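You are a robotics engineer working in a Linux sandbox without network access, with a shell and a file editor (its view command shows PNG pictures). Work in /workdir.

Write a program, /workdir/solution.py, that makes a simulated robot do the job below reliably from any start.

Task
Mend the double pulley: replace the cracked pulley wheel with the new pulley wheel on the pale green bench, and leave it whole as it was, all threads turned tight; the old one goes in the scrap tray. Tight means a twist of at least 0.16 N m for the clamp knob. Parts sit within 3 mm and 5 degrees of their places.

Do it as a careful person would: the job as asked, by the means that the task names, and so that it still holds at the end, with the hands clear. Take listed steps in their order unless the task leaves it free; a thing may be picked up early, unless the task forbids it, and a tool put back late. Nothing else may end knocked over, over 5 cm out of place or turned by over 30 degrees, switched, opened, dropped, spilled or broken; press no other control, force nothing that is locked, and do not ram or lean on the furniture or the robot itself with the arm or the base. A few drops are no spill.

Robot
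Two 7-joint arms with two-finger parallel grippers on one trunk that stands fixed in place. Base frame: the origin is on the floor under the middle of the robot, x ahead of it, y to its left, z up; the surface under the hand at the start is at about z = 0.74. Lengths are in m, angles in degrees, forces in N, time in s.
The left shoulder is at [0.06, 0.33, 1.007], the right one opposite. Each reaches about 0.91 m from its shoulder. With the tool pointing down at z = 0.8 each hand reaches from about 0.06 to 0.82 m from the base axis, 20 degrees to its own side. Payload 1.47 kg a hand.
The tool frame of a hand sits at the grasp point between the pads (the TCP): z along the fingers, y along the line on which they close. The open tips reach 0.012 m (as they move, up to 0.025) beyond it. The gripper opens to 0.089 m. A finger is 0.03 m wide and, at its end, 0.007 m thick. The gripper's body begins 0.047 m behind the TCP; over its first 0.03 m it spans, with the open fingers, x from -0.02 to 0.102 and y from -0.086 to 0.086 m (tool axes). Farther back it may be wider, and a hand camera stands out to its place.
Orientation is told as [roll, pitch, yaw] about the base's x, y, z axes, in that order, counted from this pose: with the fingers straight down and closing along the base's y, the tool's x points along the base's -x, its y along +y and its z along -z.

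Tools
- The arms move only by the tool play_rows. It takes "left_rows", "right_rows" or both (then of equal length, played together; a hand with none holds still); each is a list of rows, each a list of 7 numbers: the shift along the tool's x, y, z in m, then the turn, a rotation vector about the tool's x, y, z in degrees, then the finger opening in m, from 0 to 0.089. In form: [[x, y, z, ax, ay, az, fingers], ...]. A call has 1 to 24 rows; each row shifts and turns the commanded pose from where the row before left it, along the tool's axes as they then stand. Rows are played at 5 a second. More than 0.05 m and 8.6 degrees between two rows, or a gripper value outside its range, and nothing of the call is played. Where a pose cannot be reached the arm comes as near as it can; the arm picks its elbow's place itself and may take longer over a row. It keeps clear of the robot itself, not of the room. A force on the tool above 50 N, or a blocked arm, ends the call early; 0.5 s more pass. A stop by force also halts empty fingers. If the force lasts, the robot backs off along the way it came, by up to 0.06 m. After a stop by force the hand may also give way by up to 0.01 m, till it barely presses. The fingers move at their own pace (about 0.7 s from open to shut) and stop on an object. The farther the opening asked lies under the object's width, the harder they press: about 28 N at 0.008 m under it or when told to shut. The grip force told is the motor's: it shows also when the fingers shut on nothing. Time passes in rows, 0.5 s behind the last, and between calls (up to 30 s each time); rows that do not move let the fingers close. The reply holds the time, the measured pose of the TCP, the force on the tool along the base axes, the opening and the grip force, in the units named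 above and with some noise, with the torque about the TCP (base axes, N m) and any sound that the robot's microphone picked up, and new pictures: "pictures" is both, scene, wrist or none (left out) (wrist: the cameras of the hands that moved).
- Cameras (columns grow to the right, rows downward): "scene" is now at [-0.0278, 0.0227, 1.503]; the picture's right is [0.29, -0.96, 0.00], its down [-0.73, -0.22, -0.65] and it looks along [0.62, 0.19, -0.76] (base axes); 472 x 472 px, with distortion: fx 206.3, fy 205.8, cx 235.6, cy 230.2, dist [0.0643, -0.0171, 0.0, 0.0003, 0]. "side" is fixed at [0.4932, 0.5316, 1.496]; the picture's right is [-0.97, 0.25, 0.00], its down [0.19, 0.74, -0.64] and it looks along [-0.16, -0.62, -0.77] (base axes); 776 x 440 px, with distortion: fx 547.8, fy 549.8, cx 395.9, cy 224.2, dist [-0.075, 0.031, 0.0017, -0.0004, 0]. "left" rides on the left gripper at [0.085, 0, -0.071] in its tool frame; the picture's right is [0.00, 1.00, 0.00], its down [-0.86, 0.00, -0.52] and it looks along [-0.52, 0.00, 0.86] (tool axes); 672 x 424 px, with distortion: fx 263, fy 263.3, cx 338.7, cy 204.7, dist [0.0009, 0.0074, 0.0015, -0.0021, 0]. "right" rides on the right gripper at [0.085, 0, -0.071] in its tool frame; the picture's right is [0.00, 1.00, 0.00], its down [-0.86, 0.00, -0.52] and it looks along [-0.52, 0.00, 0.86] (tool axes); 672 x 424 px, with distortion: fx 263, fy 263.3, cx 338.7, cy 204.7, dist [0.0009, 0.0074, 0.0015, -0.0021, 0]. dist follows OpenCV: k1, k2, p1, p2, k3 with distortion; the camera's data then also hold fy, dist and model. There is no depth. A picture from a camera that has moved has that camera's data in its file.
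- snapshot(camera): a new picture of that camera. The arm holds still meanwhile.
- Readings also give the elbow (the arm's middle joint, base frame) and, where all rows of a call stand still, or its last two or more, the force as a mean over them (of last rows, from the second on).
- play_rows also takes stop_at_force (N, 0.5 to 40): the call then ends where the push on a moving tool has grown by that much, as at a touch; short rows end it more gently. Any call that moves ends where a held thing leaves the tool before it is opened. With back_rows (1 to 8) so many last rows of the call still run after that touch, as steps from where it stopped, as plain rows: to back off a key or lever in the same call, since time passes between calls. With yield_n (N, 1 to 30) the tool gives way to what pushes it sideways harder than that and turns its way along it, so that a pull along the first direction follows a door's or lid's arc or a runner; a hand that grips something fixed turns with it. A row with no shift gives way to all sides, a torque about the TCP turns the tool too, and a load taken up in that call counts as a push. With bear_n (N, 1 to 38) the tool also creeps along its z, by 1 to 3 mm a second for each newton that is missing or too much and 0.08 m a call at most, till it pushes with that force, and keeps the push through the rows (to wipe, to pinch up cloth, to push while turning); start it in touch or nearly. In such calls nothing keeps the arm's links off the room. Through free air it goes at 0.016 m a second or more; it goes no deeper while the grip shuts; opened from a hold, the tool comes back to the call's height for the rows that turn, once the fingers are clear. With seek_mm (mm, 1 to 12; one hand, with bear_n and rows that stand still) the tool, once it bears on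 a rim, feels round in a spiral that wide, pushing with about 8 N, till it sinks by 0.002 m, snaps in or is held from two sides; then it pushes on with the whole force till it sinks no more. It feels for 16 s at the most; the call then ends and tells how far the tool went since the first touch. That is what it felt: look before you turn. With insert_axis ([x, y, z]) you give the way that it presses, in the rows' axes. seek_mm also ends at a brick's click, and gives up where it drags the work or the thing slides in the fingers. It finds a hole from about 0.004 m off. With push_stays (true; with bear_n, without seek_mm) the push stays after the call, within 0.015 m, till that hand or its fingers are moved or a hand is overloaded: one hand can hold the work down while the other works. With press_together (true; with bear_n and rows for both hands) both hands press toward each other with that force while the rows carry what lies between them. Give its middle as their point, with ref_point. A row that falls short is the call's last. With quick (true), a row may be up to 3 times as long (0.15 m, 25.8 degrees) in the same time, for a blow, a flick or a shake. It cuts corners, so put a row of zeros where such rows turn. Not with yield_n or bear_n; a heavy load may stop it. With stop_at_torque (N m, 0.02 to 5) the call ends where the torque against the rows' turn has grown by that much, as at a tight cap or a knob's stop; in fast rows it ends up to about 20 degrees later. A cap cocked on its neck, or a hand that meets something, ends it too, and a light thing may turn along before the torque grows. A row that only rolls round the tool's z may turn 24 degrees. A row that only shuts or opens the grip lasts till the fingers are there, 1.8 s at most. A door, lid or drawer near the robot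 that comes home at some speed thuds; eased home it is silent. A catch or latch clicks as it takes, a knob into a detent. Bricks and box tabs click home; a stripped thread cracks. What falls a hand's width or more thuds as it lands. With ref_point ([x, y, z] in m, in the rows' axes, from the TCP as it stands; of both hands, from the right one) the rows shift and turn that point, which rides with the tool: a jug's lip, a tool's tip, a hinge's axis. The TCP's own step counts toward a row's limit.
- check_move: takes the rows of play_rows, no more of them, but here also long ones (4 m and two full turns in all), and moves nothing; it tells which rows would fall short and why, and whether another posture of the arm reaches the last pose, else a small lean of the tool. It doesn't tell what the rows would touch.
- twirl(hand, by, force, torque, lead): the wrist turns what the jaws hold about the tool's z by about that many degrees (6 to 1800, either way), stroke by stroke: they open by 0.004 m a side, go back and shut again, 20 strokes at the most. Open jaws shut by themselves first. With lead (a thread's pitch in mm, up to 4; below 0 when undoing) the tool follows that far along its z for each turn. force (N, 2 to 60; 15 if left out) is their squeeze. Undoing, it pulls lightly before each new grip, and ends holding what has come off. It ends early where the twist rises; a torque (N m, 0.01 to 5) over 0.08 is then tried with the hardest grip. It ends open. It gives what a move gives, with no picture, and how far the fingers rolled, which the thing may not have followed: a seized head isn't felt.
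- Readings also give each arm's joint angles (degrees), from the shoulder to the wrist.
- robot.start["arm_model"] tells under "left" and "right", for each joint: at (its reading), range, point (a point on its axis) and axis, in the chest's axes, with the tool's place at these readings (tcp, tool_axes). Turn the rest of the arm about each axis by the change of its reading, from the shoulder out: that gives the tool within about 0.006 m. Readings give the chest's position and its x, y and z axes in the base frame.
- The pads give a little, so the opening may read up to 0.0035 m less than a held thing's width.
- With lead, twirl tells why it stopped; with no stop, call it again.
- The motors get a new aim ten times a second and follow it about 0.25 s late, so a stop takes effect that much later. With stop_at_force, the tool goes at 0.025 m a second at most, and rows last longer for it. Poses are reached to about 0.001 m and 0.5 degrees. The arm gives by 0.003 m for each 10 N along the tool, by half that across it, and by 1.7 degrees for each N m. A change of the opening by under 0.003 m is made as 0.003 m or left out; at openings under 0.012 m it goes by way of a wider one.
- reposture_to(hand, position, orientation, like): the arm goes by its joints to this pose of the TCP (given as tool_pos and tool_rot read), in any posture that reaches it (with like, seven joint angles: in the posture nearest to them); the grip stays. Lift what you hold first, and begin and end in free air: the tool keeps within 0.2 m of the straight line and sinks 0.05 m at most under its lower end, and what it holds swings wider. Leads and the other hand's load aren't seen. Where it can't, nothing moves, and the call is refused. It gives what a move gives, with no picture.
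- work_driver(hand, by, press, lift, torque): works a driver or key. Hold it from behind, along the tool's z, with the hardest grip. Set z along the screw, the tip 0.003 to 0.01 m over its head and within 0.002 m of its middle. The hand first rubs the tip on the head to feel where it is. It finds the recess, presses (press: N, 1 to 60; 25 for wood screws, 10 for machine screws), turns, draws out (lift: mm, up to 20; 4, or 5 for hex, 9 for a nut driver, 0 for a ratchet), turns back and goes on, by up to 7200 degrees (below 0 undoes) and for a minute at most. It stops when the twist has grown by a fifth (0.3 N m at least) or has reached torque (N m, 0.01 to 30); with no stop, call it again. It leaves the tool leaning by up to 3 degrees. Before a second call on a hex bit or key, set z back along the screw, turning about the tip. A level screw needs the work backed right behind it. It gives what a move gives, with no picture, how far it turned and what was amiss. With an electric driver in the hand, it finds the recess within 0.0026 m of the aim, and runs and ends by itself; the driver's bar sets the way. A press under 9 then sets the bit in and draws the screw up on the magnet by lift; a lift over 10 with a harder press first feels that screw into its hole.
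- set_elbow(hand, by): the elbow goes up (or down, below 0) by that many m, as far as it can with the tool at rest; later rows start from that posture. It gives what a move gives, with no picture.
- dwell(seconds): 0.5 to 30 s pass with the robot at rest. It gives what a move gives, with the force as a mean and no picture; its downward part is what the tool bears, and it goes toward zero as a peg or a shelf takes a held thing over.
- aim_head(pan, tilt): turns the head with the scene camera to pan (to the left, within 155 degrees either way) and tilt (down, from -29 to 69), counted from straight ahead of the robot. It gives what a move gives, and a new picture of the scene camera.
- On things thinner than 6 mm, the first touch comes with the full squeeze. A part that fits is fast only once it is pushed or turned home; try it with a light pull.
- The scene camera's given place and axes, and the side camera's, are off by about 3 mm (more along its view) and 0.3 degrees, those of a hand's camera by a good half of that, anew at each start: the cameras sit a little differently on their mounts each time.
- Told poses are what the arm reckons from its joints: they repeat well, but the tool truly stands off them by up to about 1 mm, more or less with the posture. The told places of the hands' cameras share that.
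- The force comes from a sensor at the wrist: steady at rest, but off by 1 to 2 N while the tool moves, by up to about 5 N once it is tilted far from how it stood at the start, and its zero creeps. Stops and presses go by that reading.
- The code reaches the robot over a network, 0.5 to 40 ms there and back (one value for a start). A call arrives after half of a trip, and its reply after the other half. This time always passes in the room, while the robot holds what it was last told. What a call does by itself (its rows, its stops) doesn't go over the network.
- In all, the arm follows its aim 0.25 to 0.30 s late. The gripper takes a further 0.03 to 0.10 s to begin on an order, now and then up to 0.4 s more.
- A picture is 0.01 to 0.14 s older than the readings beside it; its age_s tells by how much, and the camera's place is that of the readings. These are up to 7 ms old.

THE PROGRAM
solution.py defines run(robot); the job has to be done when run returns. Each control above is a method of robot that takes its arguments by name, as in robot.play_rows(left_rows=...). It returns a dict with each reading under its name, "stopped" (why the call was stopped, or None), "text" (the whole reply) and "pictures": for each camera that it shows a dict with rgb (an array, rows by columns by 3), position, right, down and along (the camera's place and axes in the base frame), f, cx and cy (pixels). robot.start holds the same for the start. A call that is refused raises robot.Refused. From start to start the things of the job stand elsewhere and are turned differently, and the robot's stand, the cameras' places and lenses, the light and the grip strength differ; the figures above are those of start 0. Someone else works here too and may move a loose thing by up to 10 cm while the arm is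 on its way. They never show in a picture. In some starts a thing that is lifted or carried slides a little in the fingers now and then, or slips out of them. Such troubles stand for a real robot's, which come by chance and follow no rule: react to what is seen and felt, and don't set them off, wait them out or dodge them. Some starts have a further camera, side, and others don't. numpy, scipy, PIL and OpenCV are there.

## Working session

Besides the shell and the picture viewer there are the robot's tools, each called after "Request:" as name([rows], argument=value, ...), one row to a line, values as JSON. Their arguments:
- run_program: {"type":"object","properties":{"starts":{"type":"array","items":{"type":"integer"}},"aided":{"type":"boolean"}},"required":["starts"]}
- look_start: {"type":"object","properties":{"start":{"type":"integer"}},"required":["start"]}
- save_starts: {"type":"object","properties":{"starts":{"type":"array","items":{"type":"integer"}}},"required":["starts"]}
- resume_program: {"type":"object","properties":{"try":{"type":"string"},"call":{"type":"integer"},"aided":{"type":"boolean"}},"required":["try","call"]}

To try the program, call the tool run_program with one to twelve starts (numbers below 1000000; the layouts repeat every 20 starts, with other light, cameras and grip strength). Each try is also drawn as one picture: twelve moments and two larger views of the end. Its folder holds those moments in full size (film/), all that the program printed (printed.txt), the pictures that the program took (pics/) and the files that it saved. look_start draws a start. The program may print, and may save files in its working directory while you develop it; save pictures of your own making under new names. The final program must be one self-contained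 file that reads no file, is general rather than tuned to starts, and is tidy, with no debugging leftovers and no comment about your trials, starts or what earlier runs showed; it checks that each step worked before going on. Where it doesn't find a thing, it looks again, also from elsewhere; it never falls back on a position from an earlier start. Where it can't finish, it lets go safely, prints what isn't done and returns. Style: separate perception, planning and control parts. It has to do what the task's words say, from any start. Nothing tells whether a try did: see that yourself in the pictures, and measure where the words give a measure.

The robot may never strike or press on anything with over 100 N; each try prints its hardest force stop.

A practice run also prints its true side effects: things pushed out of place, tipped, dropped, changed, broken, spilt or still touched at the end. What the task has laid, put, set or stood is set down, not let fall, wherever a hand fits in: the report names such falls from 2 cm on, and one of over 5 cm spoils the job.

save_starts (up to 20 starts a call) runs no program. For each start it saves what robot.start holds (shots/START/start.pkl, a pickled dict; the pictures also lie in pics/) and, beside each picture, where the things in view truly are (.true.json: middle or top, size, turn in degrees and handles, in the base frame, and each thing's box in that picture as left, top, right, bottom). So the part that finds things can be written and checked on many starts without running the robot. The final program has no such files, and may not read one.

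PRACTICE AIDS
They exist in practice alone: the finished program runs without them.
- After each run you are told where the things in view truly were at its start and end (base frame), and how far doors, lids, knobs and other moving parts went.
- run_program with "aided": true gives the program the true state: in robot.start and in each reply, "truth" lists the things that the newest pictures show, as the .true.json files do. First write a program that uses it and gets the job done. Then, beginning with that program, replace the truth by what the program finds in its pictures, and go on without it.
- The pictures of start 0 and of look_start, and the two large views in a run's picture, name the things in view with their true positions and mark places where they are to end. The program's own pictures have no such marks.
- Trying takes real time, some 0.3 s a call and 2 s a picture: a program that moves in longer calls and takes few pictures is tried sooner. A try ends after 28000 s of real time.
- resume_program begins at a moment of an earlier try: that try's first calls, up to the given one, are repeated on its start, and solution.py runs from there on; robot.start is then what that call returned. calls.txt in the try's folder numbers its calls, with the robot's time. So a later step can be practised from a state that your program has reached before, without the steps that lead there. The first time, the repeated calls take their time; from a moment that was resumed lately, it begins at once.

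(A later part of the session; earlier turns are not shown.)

Request:
run_program(starts=[50,53,54,55], aided=true)

```text
start 50: the program ran to its end; ended at 1468 s after 794 calls; force stops 0; side effects: none; picture: runs/024_start50/film.png
truly, at the start (base frame, m): cover plate middle [0.52, 0.13, 0.802], turned -90.0 degrees; pulley wheel middle [0.52, 0.17, 0.779], turned -90.0 degrees; pulley wheel middle [0.545, 0.306, 0.749], turned -99.0 degrees; clamp knob middle [0.52, 0.17, 0.817], turned -90.0 degrees; clamp knob middle [0.52, 0.09, 0.817], turned -90.0 degrees; cracked pulley wheel middle [0.52, 0.09, 0.779], turned -90.0 degrees; scrap tray top [0.455, -0.047, 0.744], turned -120.0 degrees; scrap tray middle [0.455, -0.047, 0.755], turned -120.0 degrees; ribbed roller middle [0.402, -0.225, 0.768], turned -90.0 degrees; ribbed roller middle [0.48, -0.225, 0.768], turned -90.0 degrees; knobbly roller middle [0.402, -0.295, 0.768], turned -90.0 degrees; smooth roller middle [0.558, -0.225, 0.768], turned -90.0 degrees; knobbly roller middle [0.48, -0.295, 0.768], turned -90.0 degrees; ribbed roller middle [0.558, -0.295, 0.768], turned -90.0 degrees; ribbed roller middle [0.402, -0.365, 0.768], turned -90.0 degrees; knobbly roller middle [0.48, -0.365, 0.768], turned -90.0 degrees
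truly, at the end (base frame, m): cover plate middle [0.52, 0.131, 0.802], turned -90.0 degrees; pulley wheel middle [0.52, 0.17, 0.779], turned -90.0 degrees; pulley wheel middle [0.52, 0.09, 0.779], turned -101.0 degrees; clamp knob middle [0.52, 0.17, 0.817], turned -79.0 degrees; clamp knob middle [0.52, 0.09, 0.817], turned 102.0 degrees; cracked pulley wheel middle [0.457, -0.043, 0.753], turned -121.0 degrees; scrap tray top [0.455, -0.046, 0.744], turned -120.0 degrees; ribbed roller middle [0.402, -0.365, 0.768], turned -90.0 degrees; knobbly roller middle [0.402, -0.295, 0.768], turned -90.0 degrees; keeper rail middle [0.32, -0.53, 0.747], turned -92.0 degrees; knobbly roller middle [0.48, -0.365, 0.768], turned -90.0 degrees; keeper rail middle [0.372, -0.53, 0.747], turned -88.0 degrees; knobbly roller middle [0.48, -0.295, 0.768], turned -90.0 degrees; ribbed roller middle [0.402, -0.225, 0.768], turned -90.0 degrees; roller frame middle [0.515, -0.53, 0.766], turned -90.0 degrees; knobbly roller middle [0.558, -0.365, 0.768], turned -90.0 degrees
                                                                                                                                                                                                                                                                                                                                                                                                                                                                                                                                                                                                                                                                                                                                                                                                                                                                                                                                                                                                                                                                                                                                                                                                                                                                                                                                                                         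                                                                                                                                                                                                                                                                                                                                                                                                                                                                                                                                                                                                                                                                                                                                                                                                                                                                                                                                                                                                                                                                                                                                                                                                                         .

start 53: the program ran to its end; ended at 277 s after 166 calls; force stops 0; side effects: pulley knob is still touched; picture: runs/024_start53/film.png
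truly, at the start (base frame, m): cover plate middle [0.52, 0.03, 0.802], turned -90.0 degrees; pulley wheel middle [0.52, 0.07, 0.779], turned -90.0 degrees; pulley wheel middle [0.449, 0.224, 0.749], turned 82.0 degrees; clamp knob middle [0.52, 0.07, 0.817], turned -90.0 degrees; clamp knob middle [0.52, -0.01, 0.817], turned -90.0 degrees; cracked pulley wheel middle [0.52, -0.01, 0.779], turned -90.0 degrees; scrap tray top [0.391, -0.097, 0.744], turned -77.0 degrees; scrap tray middle [0.391, -0.097, 0.755], turned -77.0 degrees; ribbed roller middle [0.402, -0.325, 0.768], turned -90.0 degrees; ribbed roller middle [0.48, -0.325, 0.768], turned -90.0 degrees; smooth roller middle [0.558, -0.325, 0.768], turned -90.0 degrees; knobbly roller middle [0.402, -0.395, 0.768], turned -90.0 degrees; knobbly roller middle [0.48, -0.395, 0.768], turned -90.0 degrees; leaflet middle [0.725, -0.03, 0.873], turned -86.0 degrees
truly, at the end (base frame, m): cover plate middle [0.52, 0.03, 0.802], turned -90.0 degrees; pulley wheel middle [0.52, 0.07, 0.779], turned -90.0 degrees; pulley wheel middle [0.449, 0.224, 0.749], turned 82.0 degrees; clamp knob middle [0.416, 0.134, 0.75], turned 91.0 degrees; clamp knob middle [0.52, -0.088, 0.85], turned 89.0 degrees; cracked pulley wheel middle [0.52, -0.01, 0.779], turned -90.0 degrees; scrap tray top [0.391, -0.097, 0.744], turned -77.0 degrees; scrap tray middle [0.391, -0.097, 0.755], turned -77.0 degrees; leaflet middle [0.725, -0.03, 0.873], turned -86.0 degrees; smooth roller middle [0.558, -0.325, 0.768], turned -90.0 degrees; ribbed roller middle [0.48, -0.325, 0.768], turned -90.0 degrees; ribbed roller middle [0.402, -0.325, 0.768], turned -90.0 degrees; knobbly roller middle [0.402, -0.395, 0.768], turned -90.0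 degrees; ribbed roller middle [0.402, -0.465, 0.768], turned -90.0 degrees; ribbed roller middle [0.558, -0.395, 0.768], turned -90.0 degrees; knobbly roller middle [0.48, -0.395, 0.768], turned -90.0 degrees
truly, parts that move: light switch rocker turns from -7 (shut) to 7 (open) degrees: 7 at the start, 7 to 7 on the way, 7 at the end
                                                                                                                                                                                                                                                                                                                                                                                                                                                                                                                                                                                                                                                                                                                                                                                                                                                                                                                                                                                                                                                                                                                                                                                                                                                                                                                                                                                                                                                                                                                                                                                                                                                                                                                                                                                                                                                                                                                                                                                                                                                                                                                                        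                                                                                                                                                                                                                                                                                                                                                                                                                                                          .

start 54: the program ran to its end; ended at 1298 s after 751 calls; force stops 0; side effects: none; picture: runs/024_start54/film.png
truly, at the start (base frame, m): cover plate middle [0.47, 0.08, 0.802], turned -90.0 degrees; pulley wheel middle [0.47, 0.12, 0.779], turned -90.0 degrees; pulley wheel middle [0.361, 0.267, 0.749], turned 62.0 degrees; clamp knob middle [0.47, 0.12, 0.817], turned -90.0 degrees; clamp knob middle [0.47, 0.04, 0.817], turned -90.0 degrees; cracked pulley wheel middle [0.47, 0.04, 0.779], turned -90.0 degrees; scrap tray top [0.338, -0.115, 0.744], turned -81.0 degrees; scrap tray middle [0.338, -0.115, 0.755], turned -81.0 degrees; leaflet middle [0.658, 0.033, 0.873], turned -93.0 degrees; ribbed roller middle [0.352, -0.275, 0.768], turned -90.0 degrees; ribbed roller middle [0.43, -0.275, 0.768], turned -90.0 degrees; light switch rocker middle [0.784, 0.1, 1.143], turned to 7.0 degrees (shut -7.0, open 7.0); smooth roller middle [0.508, -0.275, 0.768], turned -90.0 degrees; knobbly roller middle [0.352, -0.345, 0.768], turned -90.0 degrees; knobbly roller middle [0.43, -0.345, 0.768], turned -90.0 degrees; ribbed roller middle [0.508, -0.345, 0.768], turned -90.0 degrees
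truly, at the end (base frame, m): cover plate middle [0.471, 0.08, 0.802], turned -90.0 degrees; pulley wheel middle [0.47, 0.12, 0.779], turned -90.0 degrees; pulley wheel middle [0.47, 0.04, 0.779], turned 75.0 degrees; clamp knob middle [0.47, 0.12, 0.817], turned 101.0 degrees; clamp knob middle [0.47, 0.04, 0.817], turned 99.0 degrees; cracked pulley wheel middle [0.339, -0.114, 0.753], turned -80.0 degrees; scrap tray top [0.339, -0.115, 0.744], turned -81.0 degrees; ribbed roller middle [0.352, -0.415, 0.768], turned -90.0 degrees; knobbly roller middle [0.352, -0.345, 0.768], turned -90.0 degrees; knobbly roller middle [0.43, -0.415, 0.768], turned -90.0 degrees; knobbly roller middle [0.43, -0.345, 0.768], turned -90.0 degrees; ribbed roller middle [0.352, -0.275, 0.768], turned -90.0 degrees; ribbed roller middle [0.43, -0.275, 0.768], turned -90.0 degrees; knobbly roller middle [0.508, -0.415, 0.768], turned -90.0 degrees; ribbed roller middle [0.508, -0.345, 0.768], turned -90.0 degrees; keeper rail middle [0.322, -0.58, 0.747], turned -88.0 degrees
truly, parts that move: light switch rocker turns from -7 (shut) to 7 (open) degrees: 7 at the start, 7 to 7 on the way, 7 at the end
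                                                                                                                                                                                                                                                                                                                                                                                                                                                                                                                                                                                                                                                                                                                                                                                                                                                                                                                                                                                                                                                                                                                                                                                                                                                                                                                                                                                                                                                                                                                                                                                                                                                                                                                                                                                                                                                                                                                                                                                                                                                                                                                                                                                                                                                                                                                                                                                                                                                                                                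                                                                                                  .

start 55: the program ran to its end; ended at 1070 s after 615 calls; force stops 0; side effects: none; picture: runs/024_start55/film.png
truly, at the start (base frame, m): cover plate middle [0.52, 0.13, 0.802], turned -90.0 degrees; pulley wheel middle [0.52, 0.17, 0.779], turned -90.0 degrees; pulley wheel middle [0.342, 0.281, 0.749], turned 86.0 degrees; clamp knob middle [0.52, 0.17, 0.817], turned -90.0 degrees; clamp knob middle [0.52, 0.09, 0.817], turned -90.0 degrees; cracked pulley wheel middle [0.52, 0.09, 0.779], turned -90.0 degrees; scrap tray top [0.393, -0.024, 0.744], turned -87.0 degrees; scrap tray middle [0.393, -0.024, 0.755], turned -87.0 degrees; ribbed roller middle [0.402, -0.225, 0.768], turned -90.0 degrees; ribbed roller middle [0.48, -0.225, 0.768], turned -90.0 degrees; knobbly roller middle [0.402, -0.295, 0.768], turned -90.0 degrees; smooth roller middle [0.558, -0.225, 0.768], turned -90.0 degrees; door lever middle [0.872, 0.562, 1.021], turned to -0.0 degrees (shut 0.0, open 40.0); leaflet middle [0.709, 0.146, 0.873], turned -85.0 degrees; knobbly roller middle [0.48, -0.295, 0.768], turned -90.0 degrees; ribbed roller middle [0.558, -0.295, 0.768], turned -90.0 degrees
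truly, at the end (base frame, m): cover plate middle [0.52, 0.131, 0.802], turned -90.0 degrees; pulley wheel middle [0.52, 0.17, 0.779], turned -90.0 degrees; pulley wheel middle [0.52, 0.091, 0.779], turned 85.0 degrees; clamp knob middle [0.52, 0.17, 0.817], turned 100.0 degrees; clamp knob middle [0.52, 0.09, 0.817], turned 99.0 degrees; cracked pulley wheel middle [0.393, -0.023, 0.753], turned -71.0 degrees; scrap tray top [0.393, -0.024, 0.744], turned -87.0 degrees; ribbed roller middle [0.402, -0.365, 0.768], turned -90.0 degrees; knobbly roller middle [0.402, -0.295, 0.768], turned -90.0 degrees; knobbly roller middle [0.48, -0.365, 0.768], turned -90.0 degrees; keeper rail middle [0.32, -0.53, 0.747], turned -92.0 degrees; keeper rail middle [0.372, -0.53, 0.747], turned -88.0 degrees; knobbly roller middle [0.48, -0.295, 0.768], turned -90.0 degrees; ribbed roller middle [0.402, -0.225, 0.768], turned -90.0 degrees; roller frame middle [0.515, -0.53, 0.766], turned -90.0 degrees; knobbly roller middle [0.558, -0.365, 0.768], turned -90.0 degrees
truly, parts that move: door lever turns from 0 (shut) to 40 (open) degrees: -0 at the start, -0 to -0 on the way, -0 at the end; light switch rocker turns from -7 (shut) to 7 (open) degrees: 7 at the start, 7 to 7 on the way, 7 at the end
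                                                                                                                                                                                                                                                                                                                                                                                                                                                                                                                                                                                                                                                                                                                                                                                                                                                                                                                                                                                                                                                                                                                                                                                                                                                                                                                                                                                                                                                                                                                                                                                                                                                                                                                                                                                                                                                                                                                                                                                                                                                                                                                                                                                                                                                                                                                                                                                                                                                                                                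                                                                                                  .
```

```bash
cd /workdir && python dev/rec.py 024 | cut -c1-130 | grep -v '\^\^' | grep -v "from its seat" | awk '/^==/{n=0} n++<26'
```

```text
== runs/024_start50
201 FORCED brass spacer [0.5206, 0.0904, 0.8639]
   216  .52   .0905 .7936 y2 tilt7 to104 s.41 | .520 .170 .793 t0 ; .520 .090 .793 t0
226 FORCED brass spacer [0.3687, 0.2153, 0.8638]
   251  .4298 .1285 .7435 y61 tilt2 to-50 s.79 | .430 .128 .745 t0
278 FORCED cracked pulley wheel [0.5203, 0.0903, 0.8307]
   293  .5204 .0909 .778  y62 tilt2 to136 s.59 | .520 .090 .779 t0
300 FORCED cracked pulley wheel [0.5201, 0.0912, 0.8543]
   314  .5205 .0904 .7779 y-165 tilt1 to79 s.60 | .520 .090 .779 t0
347 FORCED new pulley wheel [0.5446, 0.3062, 0.8245]
   361  .5475 .3047 .7472 y26 tilt0 to-37 s.59 | .547 .305 .749 t0
400 FORCED brass spacer [0.4346, 0.1613, 0.8632]
   423  .3903 .1973 .7439 y-45 tilt4 to-147 s.79 | .390 .197 .745 t0
479 FORCED clamp knob [0.4787, 0.1949, 0.8661]
   506  .4077 .2185 .7504 y-142 tilt177 to-173 s.79 | .407 .218 .750 t180
      relay  y98 l-20 o0.039 b0.0045) 
   530  .4209 .2324 .7508 y-114 tilt60 to-63 s.79 | .421 .231 .752 t56 ; .456 .301 .750 t0
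      relay  y117 l0 o0.042 b0.0101) 
   558  .4158 .2349 .7505 y-1 tilt62 to-91 s.79 | .416 .234 .752 t56 ; .456 .301 .750 t0
      relay  y89 l-20 o0.042 b0.0047) 
   583  .4151 .2258 .7488 y178 tilt1 to106 s.77 | .415 .225 .750 t0 ; .456 .301 .750 t0
782 The pulley is mended.
== runs/024_start53
165 Stopped: the left arm cannot reach [ 0.52 -0.15  0.87]. Not done: take off the knobs, the plate and the spacer; lay the cracke
166 The hand could not be taken clear: the left arm cannot reach [ 0.52 -0.15  0.82]
== runs/024_start54
217 FORCED cracked pulley wheel [0.469, 0.0389, 0.8347]
   231  .4691 .0395 .7776 y-111 tilt2 to155 s.55 | .470 .040 .779 t0
238 FORCED cracked pulley wheel [0.4687, 0.0393, 0.8543]
   253  .4689 .0393 .7776 y99 tilt3 to168 s.57 | .470 .040 .779 t0
284 FORCED new pulley wheel [0.3608, 0.2664, 0.8372]
   298  .3608 .2631 .747  y119 tilt0 to-24 s.67 | .361 .264 .749 t0
310 FORCED new pulley wheel [0.3614, 0.2629, 0.861]
   323  .3361 .2571 .7469 y-178 tilt0 to-6 s.59 | .337 .258 .749 t0
336 FORCED new pulley wheel [0.3358, 0.2572, 0.8186]
   349  .3366 .259  .7469 y59 tilt0 to-1 s.72 | .337 .260 .749 t0
362 FORCED new pulley wheel [0.3357, 0.2589, 0.8248]
   375  .332  .2562 .7469 y24 tilt0 to-64 s.70 | .332 .257 .749 t0
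386 FORCED new pulley wheel [0.3311, 0.256, 0.8244]
   400  .3322 .2571 .7469 y122 tilt0 to170 s.75 | .333 .258 .749 t0
453 FORCED cover plate [0.4692, 0.08, 0.8634]
   480  .3622 .0866 .7426 y-73 tilt0 to16 s.63 | .363 .086 .744 t0
519 FORCED clamp knob [0.3333, 0.1819, 0.8313]
   533  .3338 .1823 .7486 y-89 tilt0 to-12 s.77 | .334 .182 .750 t0
738 The pulley is mended.
== runs/024_start55
219 FORCED cracked pulley wheel [0.5197, 0.0906, 0.8457]
   233  .5199 .0903 .7783 y18 tilt1 to-124 s.61 | .520 .090 .779 t0
240 FORCED cracked pulley wheel [0.5196, 0.0909, 0.8609]
   254  .5202 .0902 .7782 y167 tilt1 to-77 s.62 | .520 .090 .779 t0
262 FORCED cracked pulley wheel [0.5192, 0.091, 0.8496]
   275  .5197 .0896 .7779 y-15 tilt0 to29 s.61 | .520 .090 .779 t0
282 FORCED cracked pulley wheel [0.5193, 0.091, 0.8263]
   295  .5199 .0902 .7783 y-134 tilt0 to-16 s.60 | .520 .090 .779 t0
328 FORCED new pulley wheel [0.3421, 0.2792, 0.8376]
   341  .344  .2805 .7475 y-75 tilt0 to48 s.61 | .344 .281 .749 t0
606 The pulley is mended.
```

```bash
cd /workdir && wc -l src/*.py && cat src/a_head.py src/c_planning.py
```

```text
   60 src/a_head.py
  325 src/b_perception.py
  272 src/c_planning.py
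  134 src/d_control.py
  553 src/e_job.py
 1344 total
"""Mend the double pulley: swap its cracked wheel for the new one and scrap the old one.

The file has four parts: perception (pictures to places), planning (where to park, how to
turn the hand, how high to travel), control (moves of one hand) and the job's steps.
Lengths are in m, angles in degrees, forces in N.
"""
from dataclasses import dataclass
from itertools import combinations

import cv2
import numpy as np
from scipy import ndimage
from scipy.optimize import least_squares
from scipy.spatial.transform import Rotation

ROUGH_BENCH_Z = 0.74
STUD_SPACING = 0.08
THREAD_PITCH = 0.00125

# Heights over the bench.
TRAY_FLOOR = 0.004
WHEEL_SEAT = 0.030
SPACER_SEAT = 0.048
PLATE_SEAT = 0.058
KNOB_SEAT = 0.066
THREAD_START = 0.0745
STUD_TOP = 0.0825


class Failure(Exception):
    """A step of the job could not be done."""


class Slipped(Exception):
    """The held part has left the fingers."""


def direction(angle):
    """Unit vectors in the bench's plane at these angles."""
    angle = np.radians(angle)
    return np.stack([np.cos(angle), np.sin(angle)], axis=-1)


def heading(vector):
    return float(np.degrees(np.arctan2(vector[1], vector[0])))


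def turned(points, angle):
    return points @ np.array([direction(angle), direction(angle + 90)])


def nearest_angle(angle, to, period=360):
    """The angle, give or take whole periods, that lies nearest to another."""
    return to + (angle - to + period / 2) % period - period / 2


def distance(a, b):
    return float(np.linalg.norm(np.asarray(a)[:2] - np.asarray(b)[:2]))


# ======================================================================================
# Planning
# ======================================================================================

WIDE_OPEN = 0.089
BOARD_SIZE = (0.23, 0.09)
# Board, base plate, clamps and studs: place along the pulley, length, width and height.
PULLEY_BLOCKS = ((0.0, *BOARD_SIZE, 0.02), (0.0, 0.18, 0.034, WHEEL_SEAT),
                 (-0.095, 0.03, 0.024, 0.04), (0.095, 0.03, 0.024, 0.04),
                 (-0.04, 0.01, 0.01, STUD_TOP), (0.04, 0.01, 0.01, STUD_TOP))
CARD_SLOPE, CARD_HEIGHT = 1.5, 0.28
LEAN_LOW, LEAN_HIGH = -20, 60


@dataclass(eq=False)
class Thing:
    """A part or the tray: where it was last known, and the height of its foot over the bench."""
    kind: Kind
    xy: np.ndarray
    yaw: float = 0.0
    foot: float = 0.0
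    on_stud: bool = False


@dataclass
class Grab:
    """A way to take a fallen part. The bite is how far the fingertips get below its middle."""
    xy: np.ndarray
    z: float
    yaw: float
    lean: float
    opening: float
    bite: float


def tip_depth(opening):
    """How far the fingertips reach below the grasp point."""
    return float(np.interp(opening, [0.025, 0.045, 0.058, 0.07, 0.089],
                           [0.025, 0.0233, 0.0214, 0.0187, 0.0122]))


def grip_height(kind):
    """The grasp point's height over the foot of a held part. The tips clear the plate under a knob."""
    return tip_depth(kind.width) + (0.004 if kind is KNOB else 0.001)


def free_opening(kind):
    """An opening that passes round the part with room to spare."""
    return kind.width + 0.016


class Reach:
    """Where an arm gets to with its fingers pointing down."""

    def __init__(self, side):
        self.sense = 1 if side == "left" else -1
        self.shoulder = np.array([0.06, 0.33 * self.sense])
        self.rest = np.array([0.33, 0.42 * self.sense])
        self.work_yaw = 180 - 90 * self.sense

    @staticmethod
    def radius(z):
        return np.sqrt(0.649 ** 2 - (z - 0.76) ** 2) + 0.055

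    def covers(self, xy):
        away = np.linalg.norm(xy - self.shoulder, axis=-1)
        return (away > 0.2) & (away < self.radius(0.88))

    def pulled_in(self, xy, z):
        return self.shoulder + (xy - self.shoulder) * min(1, self.radius(z) / distance(xy, self.shoulder))

    def middle_yaw(self, xy):
        """The yaw at which the wrist is in the middle of its range."""
        return heading(xy - self.shoulder) + 180

    def yaws(self, xy, yaw=0.0, period=0):
        """The yaws within the wrist's range that equal the given one, give or take periods."""
        period = period or 10
        yaws = yaw % period + np.arange(-360, 720, period)
        return yaws[abs(yaws - self.middle_yaw(xy)) <= 160]

    def nearest_yaw(self, xy, wanted, yaw=0.0, period=0):
        yaws = self.yaws(xy, yaw, period)
        return float(yaws[np.argmin(abs(yaws - wanted))])

    def forward_yaw(self, xy):
        return self.nearest_yaw(xy, 180 - 180 * self.sense)


def hand_shape(opening, load=None, lean=0.0):
    """Points under the hand and its load, from the grasp point at yaw 0. A lean raises the camera."""
    def slab(back, front, inner, outer):
        ahead = np.linspace(back, front, int((front - back) / 0.01) + 2)
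        aside = np.linspace(inner, outer, int((outer - inner) / 0.01) + 2)
        return np.array([(x, sign * y) for x in ahead for y in aside for sign in (-1, 1)])

    half = opening / 2
    layers = [(-tip_depth(opening), slab(-0.015, 0.015, half, half + 0.011)),
              (0.010, slab(-0.018, 0.018, half, half + 0.028)),
              (0.028, slab(-0.018, 0.018, half, half + 0.044)),
              (0.047, slab(-0.110, 0.025, 0.0, 0.025)),
              (0.072, slab(-0.045, 0.057, 0.0, 0.045))]
    if load:
        kind = load.kind
        layers.append((-grip_height(kind), slab(-kind.length / 2, kind.length / 2, 0.0, kind.width / 2)))
    points = np.concatenate([np.insert(flat, 2, rise, axis=1) for rise, flat in layers])
    return Rotation.from_euler("y", lean, degrees=True).apply(points)


class Workspace:
    """A map of the bench: where it is bare, where the things are, and how high the rest may be."""
    STEP = 0.004

    def __init__(self):
        self.cells = grid(BENCH_MIDDLE, 0.6, self.STEP)
        self.bare = np.zeros(self.cells.shape[:2], bool)
        self.explained = self.bare.copy()
        self.bench = ROUGH_BENCH_Z
        self.studs = None
        self.things = []

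    def add_view(self, view):
        patches, count = ndimage.label(ndimage.binary_opening(view.shows_bench(self.cells, self.bench)))
        sizes = np.bincount(patches.ravel(), minlength=count + 1) * self.STEP ** 2
        self.bare |= (patches > 0) & (sizes[patches] > 0.003)

    def covered(self, xy, yaw, length, width, rounding=0.0):
        local = abs(turned(self.cells - xy, -yaw)) - [length / 2 - rounding, width / 2 - rounding]
        return np.linalg.norm(np.maximum(local, 0), axis=-1) <= rounding

    def on_pulley(self, xy):
        local = abs(turned(xy - self.studs.mean(axis=0), -heading(self.studs[1] - self.studs[0])))
        return bool(np.all(local < np.array(BOARD_SIZE) / 2))

    def blocks(self, without):
        """The known things as blocks: middle, yaw, length, width, corner radius and height."""
        for thing in self.things:
            kind = thing.kind
            top = 0.0 if thing is without else thing.foot + kind.height
            if kind is TRAY:
                for turn, out, length in ((0, kind.length, kind.width), (90, kind.width, kind.length)):
                    for yaw in (thing.yaw + turn, thing.yaw + turn + 180):
                        yield thing.xy + (out / 2 - 0.003) * direction(yaw), yaw, 0.008, length, 0.0, top
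                top = TRAY_FLOOR
            yield thing.xy, thing.yaw, kind.length, kind.width, kind.width / 2 * (kind.period != 180), top
        if self.studs is not None:
            yaw = heading(self.studs[1] - self.studs[0])
            for along, length, width, top in PULLEY_BLOCKS:
                yield self.studs.mean(axis=0) + along * direction(yaw), yaw, length, width, 0.0, top

    def heights(self, without=None):
        """Heights over the bench. What is neither bare nor known is taken for a leaning card."""
        known = np.zeros(self.bare.shape)
        for xy, yaw, length, width, rounding, top in self.blocks(without):
            known = np.maximum(known, top * self.covered(xy, yaw, length, width, rounding))
            self.explained |= self.covered(xy, yaw, length + 0.036, width + 0.036, rounding + 0.018)
        strange = ~(self.bare | self.explained) & (self.bare.cumsum(axis=0) > 0)
        rows = np.arange(len(strange))[:, None]
        depth = (rows - np.maximum.accumulate(np.where(strange, 0, rows), axis=0)) * self.STEP
        cards = np.minimum(depth * CARD_SLOPE, CARD_HEIGHT)
        cards[strange & (rows > (rows * self.bare).max())] = CARD_HEIGHT
        return np.maximum(known, ndimage.grey_opening(cards, size=(1, 5)))

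    def lookup(self, values, xy):
        index = np.moveaxis((xy - self.cells[0, 0]) / self.STEP, -1, 0)
        return ndimage.map_coordinates(values, index, order=1, mode="nearest")

    def ground(self, thing):
        """What a fallen part can lie on, as z for any places: not off the bench or on a look-alike."""
        possible = self.bare | self.explained
        for other in self.things:
            if other is not thing and other.kind.colour == thing.kind.colour:
                possible &= ~self.covered(other.xy, other.yaw, other.kind.length, other.kind.width)
        heights = np.where(possible, self.heights(without=thing), CARD_HEIGHT)
        return lambda xy: self.bench + self.lookup(heights, xy)

    def lowest(self, heights, shape, poses):
        """The lowest z of the grasp point at which the hand is clear in all these poses (x, y, yaw)."""
        under = np.array([pose[:2] + turned(shape[:, :2], pose[2]) for pose in poses])
        return self.bench + float((self.lookup(heights, under) - shape[:, 2]).max())

    def best_grab(self, reach, thing, lie):
        """The best way to take a fallen part. A knob that has to be turned over is taken with a lean."""
        kind, heights, tilt_to = thing.kind, self.heights(without=thing), heading(lie.axes[2])
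        on_side = kind is not PLATE and 15 < lie.tilt < 150
        yaws = reach.yaws(thing.xy, tilt_to, 90) if on_side else reach.yaws(thing.xy, thing.yaw, kind.period)
        options = [(lie.centre, yaw, 0, 0.0) for yaw in yaws]
        for yaw in yaws:
            along = 0.03 * lie.axes[0] if kind is PLATE else 0.008 * np.append(direction(yaw), 0)
            options += [(lie.centre + along, yaw, 0, -0.001), (lie.centre - along, yaw, 0, -0.001)]
        if kind is KNOB and lie.tilt > 30:
            options += [(lie.centre + lie.axes[2] * [0.008, 0.008, 0], yaw, LEAN_LOW, 0.006)
                        for yaw in (reach.yaws(thing.xy, tilt_to + 180, 360) if on_side else yaws)]
        rated = []
        for point, yaw, lean, bonus in options:
            opening = np.ptp(lie.edges[:, :2] @ direction(yaw + 90)) + 0.01
            down, aside = tip_depth(opening) * direction(lean)
            xy = point[:2] + 0.7 * aside * direction(yaw)
            z = max(self.lowest(heights, hand_shape(opening, lean=lean), [(*xy, yaw)]) + 0.001, point[2] + down - 0.015)
            grab = Grab(xy, z, yaw, lean, opening, point[2] + down - z)
            rated.append((min(grab.bite, 0.008) + bonus - 1e-5 * abs(yaw - reach.work_yaw), grab))
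        return max(rated, key=lambda pair: pair[0])[1]

    def laying_pose(self, reach, thing, lie, grab, spot):
        """The yaw and lean in which to lay down a grabbed part: a knob upright, or ready to be turned over."""
        if not grab.lean:
            top_to_camera = nearest_angle(grab.yaw + reach.work_yaw + 180 - heading(lie.axes[2]), reach.middle_yaw(spot))
            return self.best_yaw(reach, Thing(thing.kind, spot, 90.0), top_to_camera if lie.tilt > 30 else grab.yaw), 0.0
        lean = min(grab.lean + lie.tilt, LEAN_HIGH)
        heights = ndimage.maximum_filter(self.heights(without=thing), 7)
        shape = hand_shape(free_opening(thing.kind), lean=lean)
        yaws = reach.work_yaw + np.array([0, -15, 15, -30, 30, -45, 45, -60, 60])
        return min(yaws, key=lambda yaw: self.lowest(heights, shape, [(*spot, yaw)])), lean

    def way_out(self, thing, lie, shifts):
        """Of these shifts, the one that takes a fallen part to the most open ground without climbing."""
        ground, stages = self.ground(thing), np.linspace(0.25, 1, 4)[:, None, None, None]
        surround = lie.edges[:, None, :2] + 0.025 * stages * direction(np.arange(0, 360, 45))
        return min(shifts, key=lambda shift: ground(surround + shift).mean()
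                   + ground(lie.edges[:, None, :2] + stages * shift).mean())

    def pressing_pose(self, reach, thing, lie):
        """A pose (x, y, yaw) near a fallen part's middle in which shut fingers get down on to it."""
        heights, shape = ndimage.maximum_filter(self.heights(without=thing), 3), hand_shape(0.0)
        places = [thing.xy, *(thing.xy + 0.35 * thing.kind.width * direction(np.arange(0, 360, 45)))]
        yaws = sorted(reach.yaws(thing.xy, thing.yaw, 45), key=lambda yaw: abs(yaw - reach.work_yaw))
        return min((np.append(xy, yaw) for xy in places for yaw in yaws),
                   key=lambda pose: max(self.lowest(heights, shape, [pose]), lie.centre[2] + tip_depth(0)))

    def room(self, reach, thing):
        """The yaws at which a standing part can be gripped, and the room that each leaves the hand."""
        yaws = reach.yaws(thing.xy, thing.yaw if thing.kind.period else 0.0, thing.kind.period)
        heights = self.heights(without=thing)
        shape, room = hand_shape(free_opening(thing.kind)), np.full(len(yaws), 0.015)
        for rise in np.unique(shape[:, 2]):
            points = shape[shape[:, 2] == rise, :2]
            free = heights < thing.foot + grip_height(thing.kind) + rise + 0.002
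            gaps = (ndimage.distance_transform_edt(free) - ndimage.distance_transform_edt(~free)) * self.STEP
            room = np.minimum(room, [self.lookup(gaps, thing.xy + turned(points, yaw)).min() for yaw in yaws])
        return yaws, room

    def best_yaw(self, reach, thing, wanted):
        yaws, room = self.room(reach, thing)
        return float(yaws[np.argmax(room - 2e-5 * abs(yaws - wanted))])

    def route(self, start, goal, opening, load):
        """The lowest way between two poses (x, y, yaw): its poses, and the height to keep."""
        start, goal = np.array(start), np.array(goal)
        ways = [[start, goal]]
        ways += [[start, np.array([*corner, yaw]), goal] for yaw in (start[2], goal[2])
                 for corner in ((start[0], goal[1]), (goal[0], start[1]))]
        heights = ndimage.maximum_filter(self.heights(without=load), 5)
        levels = [self.lowest(heights, hand_shape(opening, load),
                              np.concatenate([np.linspace(a, b, 40) for a, b in zip(way, way[1:])]))
                  for way in ways]
        best = 0 if levels[0] < max(self.bench + 0.13, min(levels) + 0.01) else int(np.argmin(levels))
        return ways[best][1:], levels[best] + 0.016

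    def free_spot(self, thing, reaches):
        """A roomy bare spot near the pulley for a part lying along y. Small parts keep out of the plate's way."""
        kind, away = thing.kind, self.cells - self.studs.mean(axis=0)
        room = ndimage.distance_transform_edt(self.bare & (self.heights(without=thing) == 0)) * self.STEP
        room = ndimage.minimum_filter1d(room, int((kind.length - kind.width) / self.STEP) + 1, axis=1)
        room = (room - kind.width / 2) * np.all([reach.covers(self.cells) for reach in reaches], axis=0)
        in_lane = (abs(away[..., 1]) < 0.1) & (kind is not PLATE)
        merit = np.minimum(room, 0.045) - 0.08 * np.linalg.norm(away, axis=-1) - 0.02 * in_lane
        best = np.unravel_index(np.where(room > 0.022, merit, -1).argmax(), merit.shape)
        if room[best] <= 0.022:
            raise Failure(f"no room on the bench for the {kind.name}")
        return self.cells[best].copy()
```

```bash
cd /workdir && cat src/d_control.py
```

```text
# ======================================================================================
# Control
# ======================================================================================

SIDE_STIFFNESS = 6700.0


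def tool_axes(roll, pitch, yaw):
    return Rotation.from_euler("xyz", [roll, pitch, yaw], degrees=True).as_matrix() @ np.diag([-1, 1, -1])


class Hand:
    """One arm with its gripper and camera. Every move starts from the last reading."""

    def __init__(self, robot, side):
        self.robot, self.side = robot, side
        self.reach = Reach(side)
        self.reply = robot.start
        self.opening = WIDE_OPEN
        self.mount = np.zeros(6)
        self.load = None

    def read(self, name):
        return np.array(self.reply[f"{self.side}_{name}"], float)

    @property
    def xy(self):
        return self.read("tool_pos")[:2]

    @property
    def z(self):
        return float(self.read("tool_pos")[2])

    @property
    def yaw(self):
        """The yaw, counted on through whole turns as the wrist's last joint goes."""
        wrist = self.reach.sense * self.read("joint angles")[6]
        return float(nearest_angle(self.read("tool_rot")[2], self.reach.middle_yaw(self.xy) + wrist))

    @property
    def width(self):
        return float(self.read("grip_width"))

    def play(self, steps, **options):
        """Play steps (a shift and a turn in the tool's axes each). True if a guard ended them."""
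        rows = [[*map(float, step), self.opening] for step in steps]
        for first in range(0, len(rows), 24):
            self.reply = self.robot.play_rows(**{f"{self.side}_rows": rows[first:first + 24]}, **options)
            stopped = self.reply["stopped"]
            if stopped and self.load:
                self.reply = self.robot.dwell(seconds=0.5)
            if self.load and self.width < self.opening + 0.004:
                raise Slipped
            if stopped and not any(name.startswith("stop_at") for name in options):
                raise Failure(f"the {self.side} arm was stopped: {stopped}")
            if stopped:
                return True
        return False

    def hold_still(self, rows=1, **options):
        self.play(np.zeros((rows, 6)), **options)

    def look(self):
        self.hold_still(pictures="wrist")
        return View(self.reply["pictures"][self.side], self.mount)

    def force(self):
        self.hold_still(3)
        return self.read("mean force")

    def twist(self):
        """The torque about the upright, as a mean of three readings at rest."""
        readings = [self.read("ft_torque")[2]]
        for _ in range(2):
            self.hold_still()
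            readings.append(self.read("ft_torque")[2])
        return float(np.mean(readings))

    def set_opening(self, opening):
        if opening != self.opening:
            self.opening = opening
            self.hold_still(2)

    def grip(self, width):
        """Squeeze; true if the fingers have stopped on something of about this width."""
        self.set_opening(width - 0.012)
        return abs(self.width - width) < 0.005

    def release(self, opening):
        self.load = None
        self.set_opening(opening)

    def move(self, xy, z, yaw, lean=0.0):
        """Go straight to a pose through free air."""
        shift = np.array([*xy, z]) - self.read("tool_pos")
        start, goal = np.array([*self.read("tool_rot")[:2], self.yaw]), np.array([0, lean, yaw])
        count = int(max(np.linalg.norm(shift) / 0.03, np.linalg.norm(goal - start) / 7.5)) + 1
        axes = [tool_axes(*angles) for angles in np.linspace(start, goal, count + 1)]
        self.play([[*(shift / count @ a), *Rotation.from_matrix(a.T @ b).as_rotvec(degrees=True)]
                   for a, b in zip(axes, axes[1:])])
        if np.linalg.norm([*xy, z] - self.read("tool_pos")) > 0.012 or abs(self.yaw - yaw) > 5:
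            raise Failure(f"the {self.side} arm cannot reach {np.round([*xy, z], 2)}")

    def settle(self, xy, z, yaw):
        """Go to a pose and correct what is left of the error."""
        for _ in range(3):
            self.move(xy, z, yaw)
            if distance(self.xy, xy) < 0.0004:
                break

    def shift(self, by, step=0.01, **guard):
        """Shift the hand without turning it. True if the guard ended the move."""
        count = int(np.linalg.norm(by) / step) + 1
        along = np.array(by) / count @ tool_axes(*self.read("tool_rot"))
        return self.play([[*along, 0, 0, 0]] * count, **guard)

    def rise(self, z):
        if z > self.z + 0.001:
            self.shift([0, 0, z - self.z], 0.012)

    def feel(self, z, force, step=0.002):
        """Go up or down to a height; true if a push of this force came first."""
        return self.shift([0, 0, z - self.z], step, stop_at_force=force)

    def turn(self, angle, pitch=0.0, step=22.5, **guard):
        """Turn about the fingers' axis, anticlockwise from above, following a thread's pitch."""
        count = int(np.ceil(abs(angle) / step)) or 1
        return self.play([[0, 0, -pitch * angle / 360 / count, 0, 0, -angle / count]] * count, **guard)

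    def keep_elbow_up(self):
        if abs(self.read("joint angles")[2]) > 25:
            self.reply = self.robot.set_elbow(hand=self.side, by=0.2)
```

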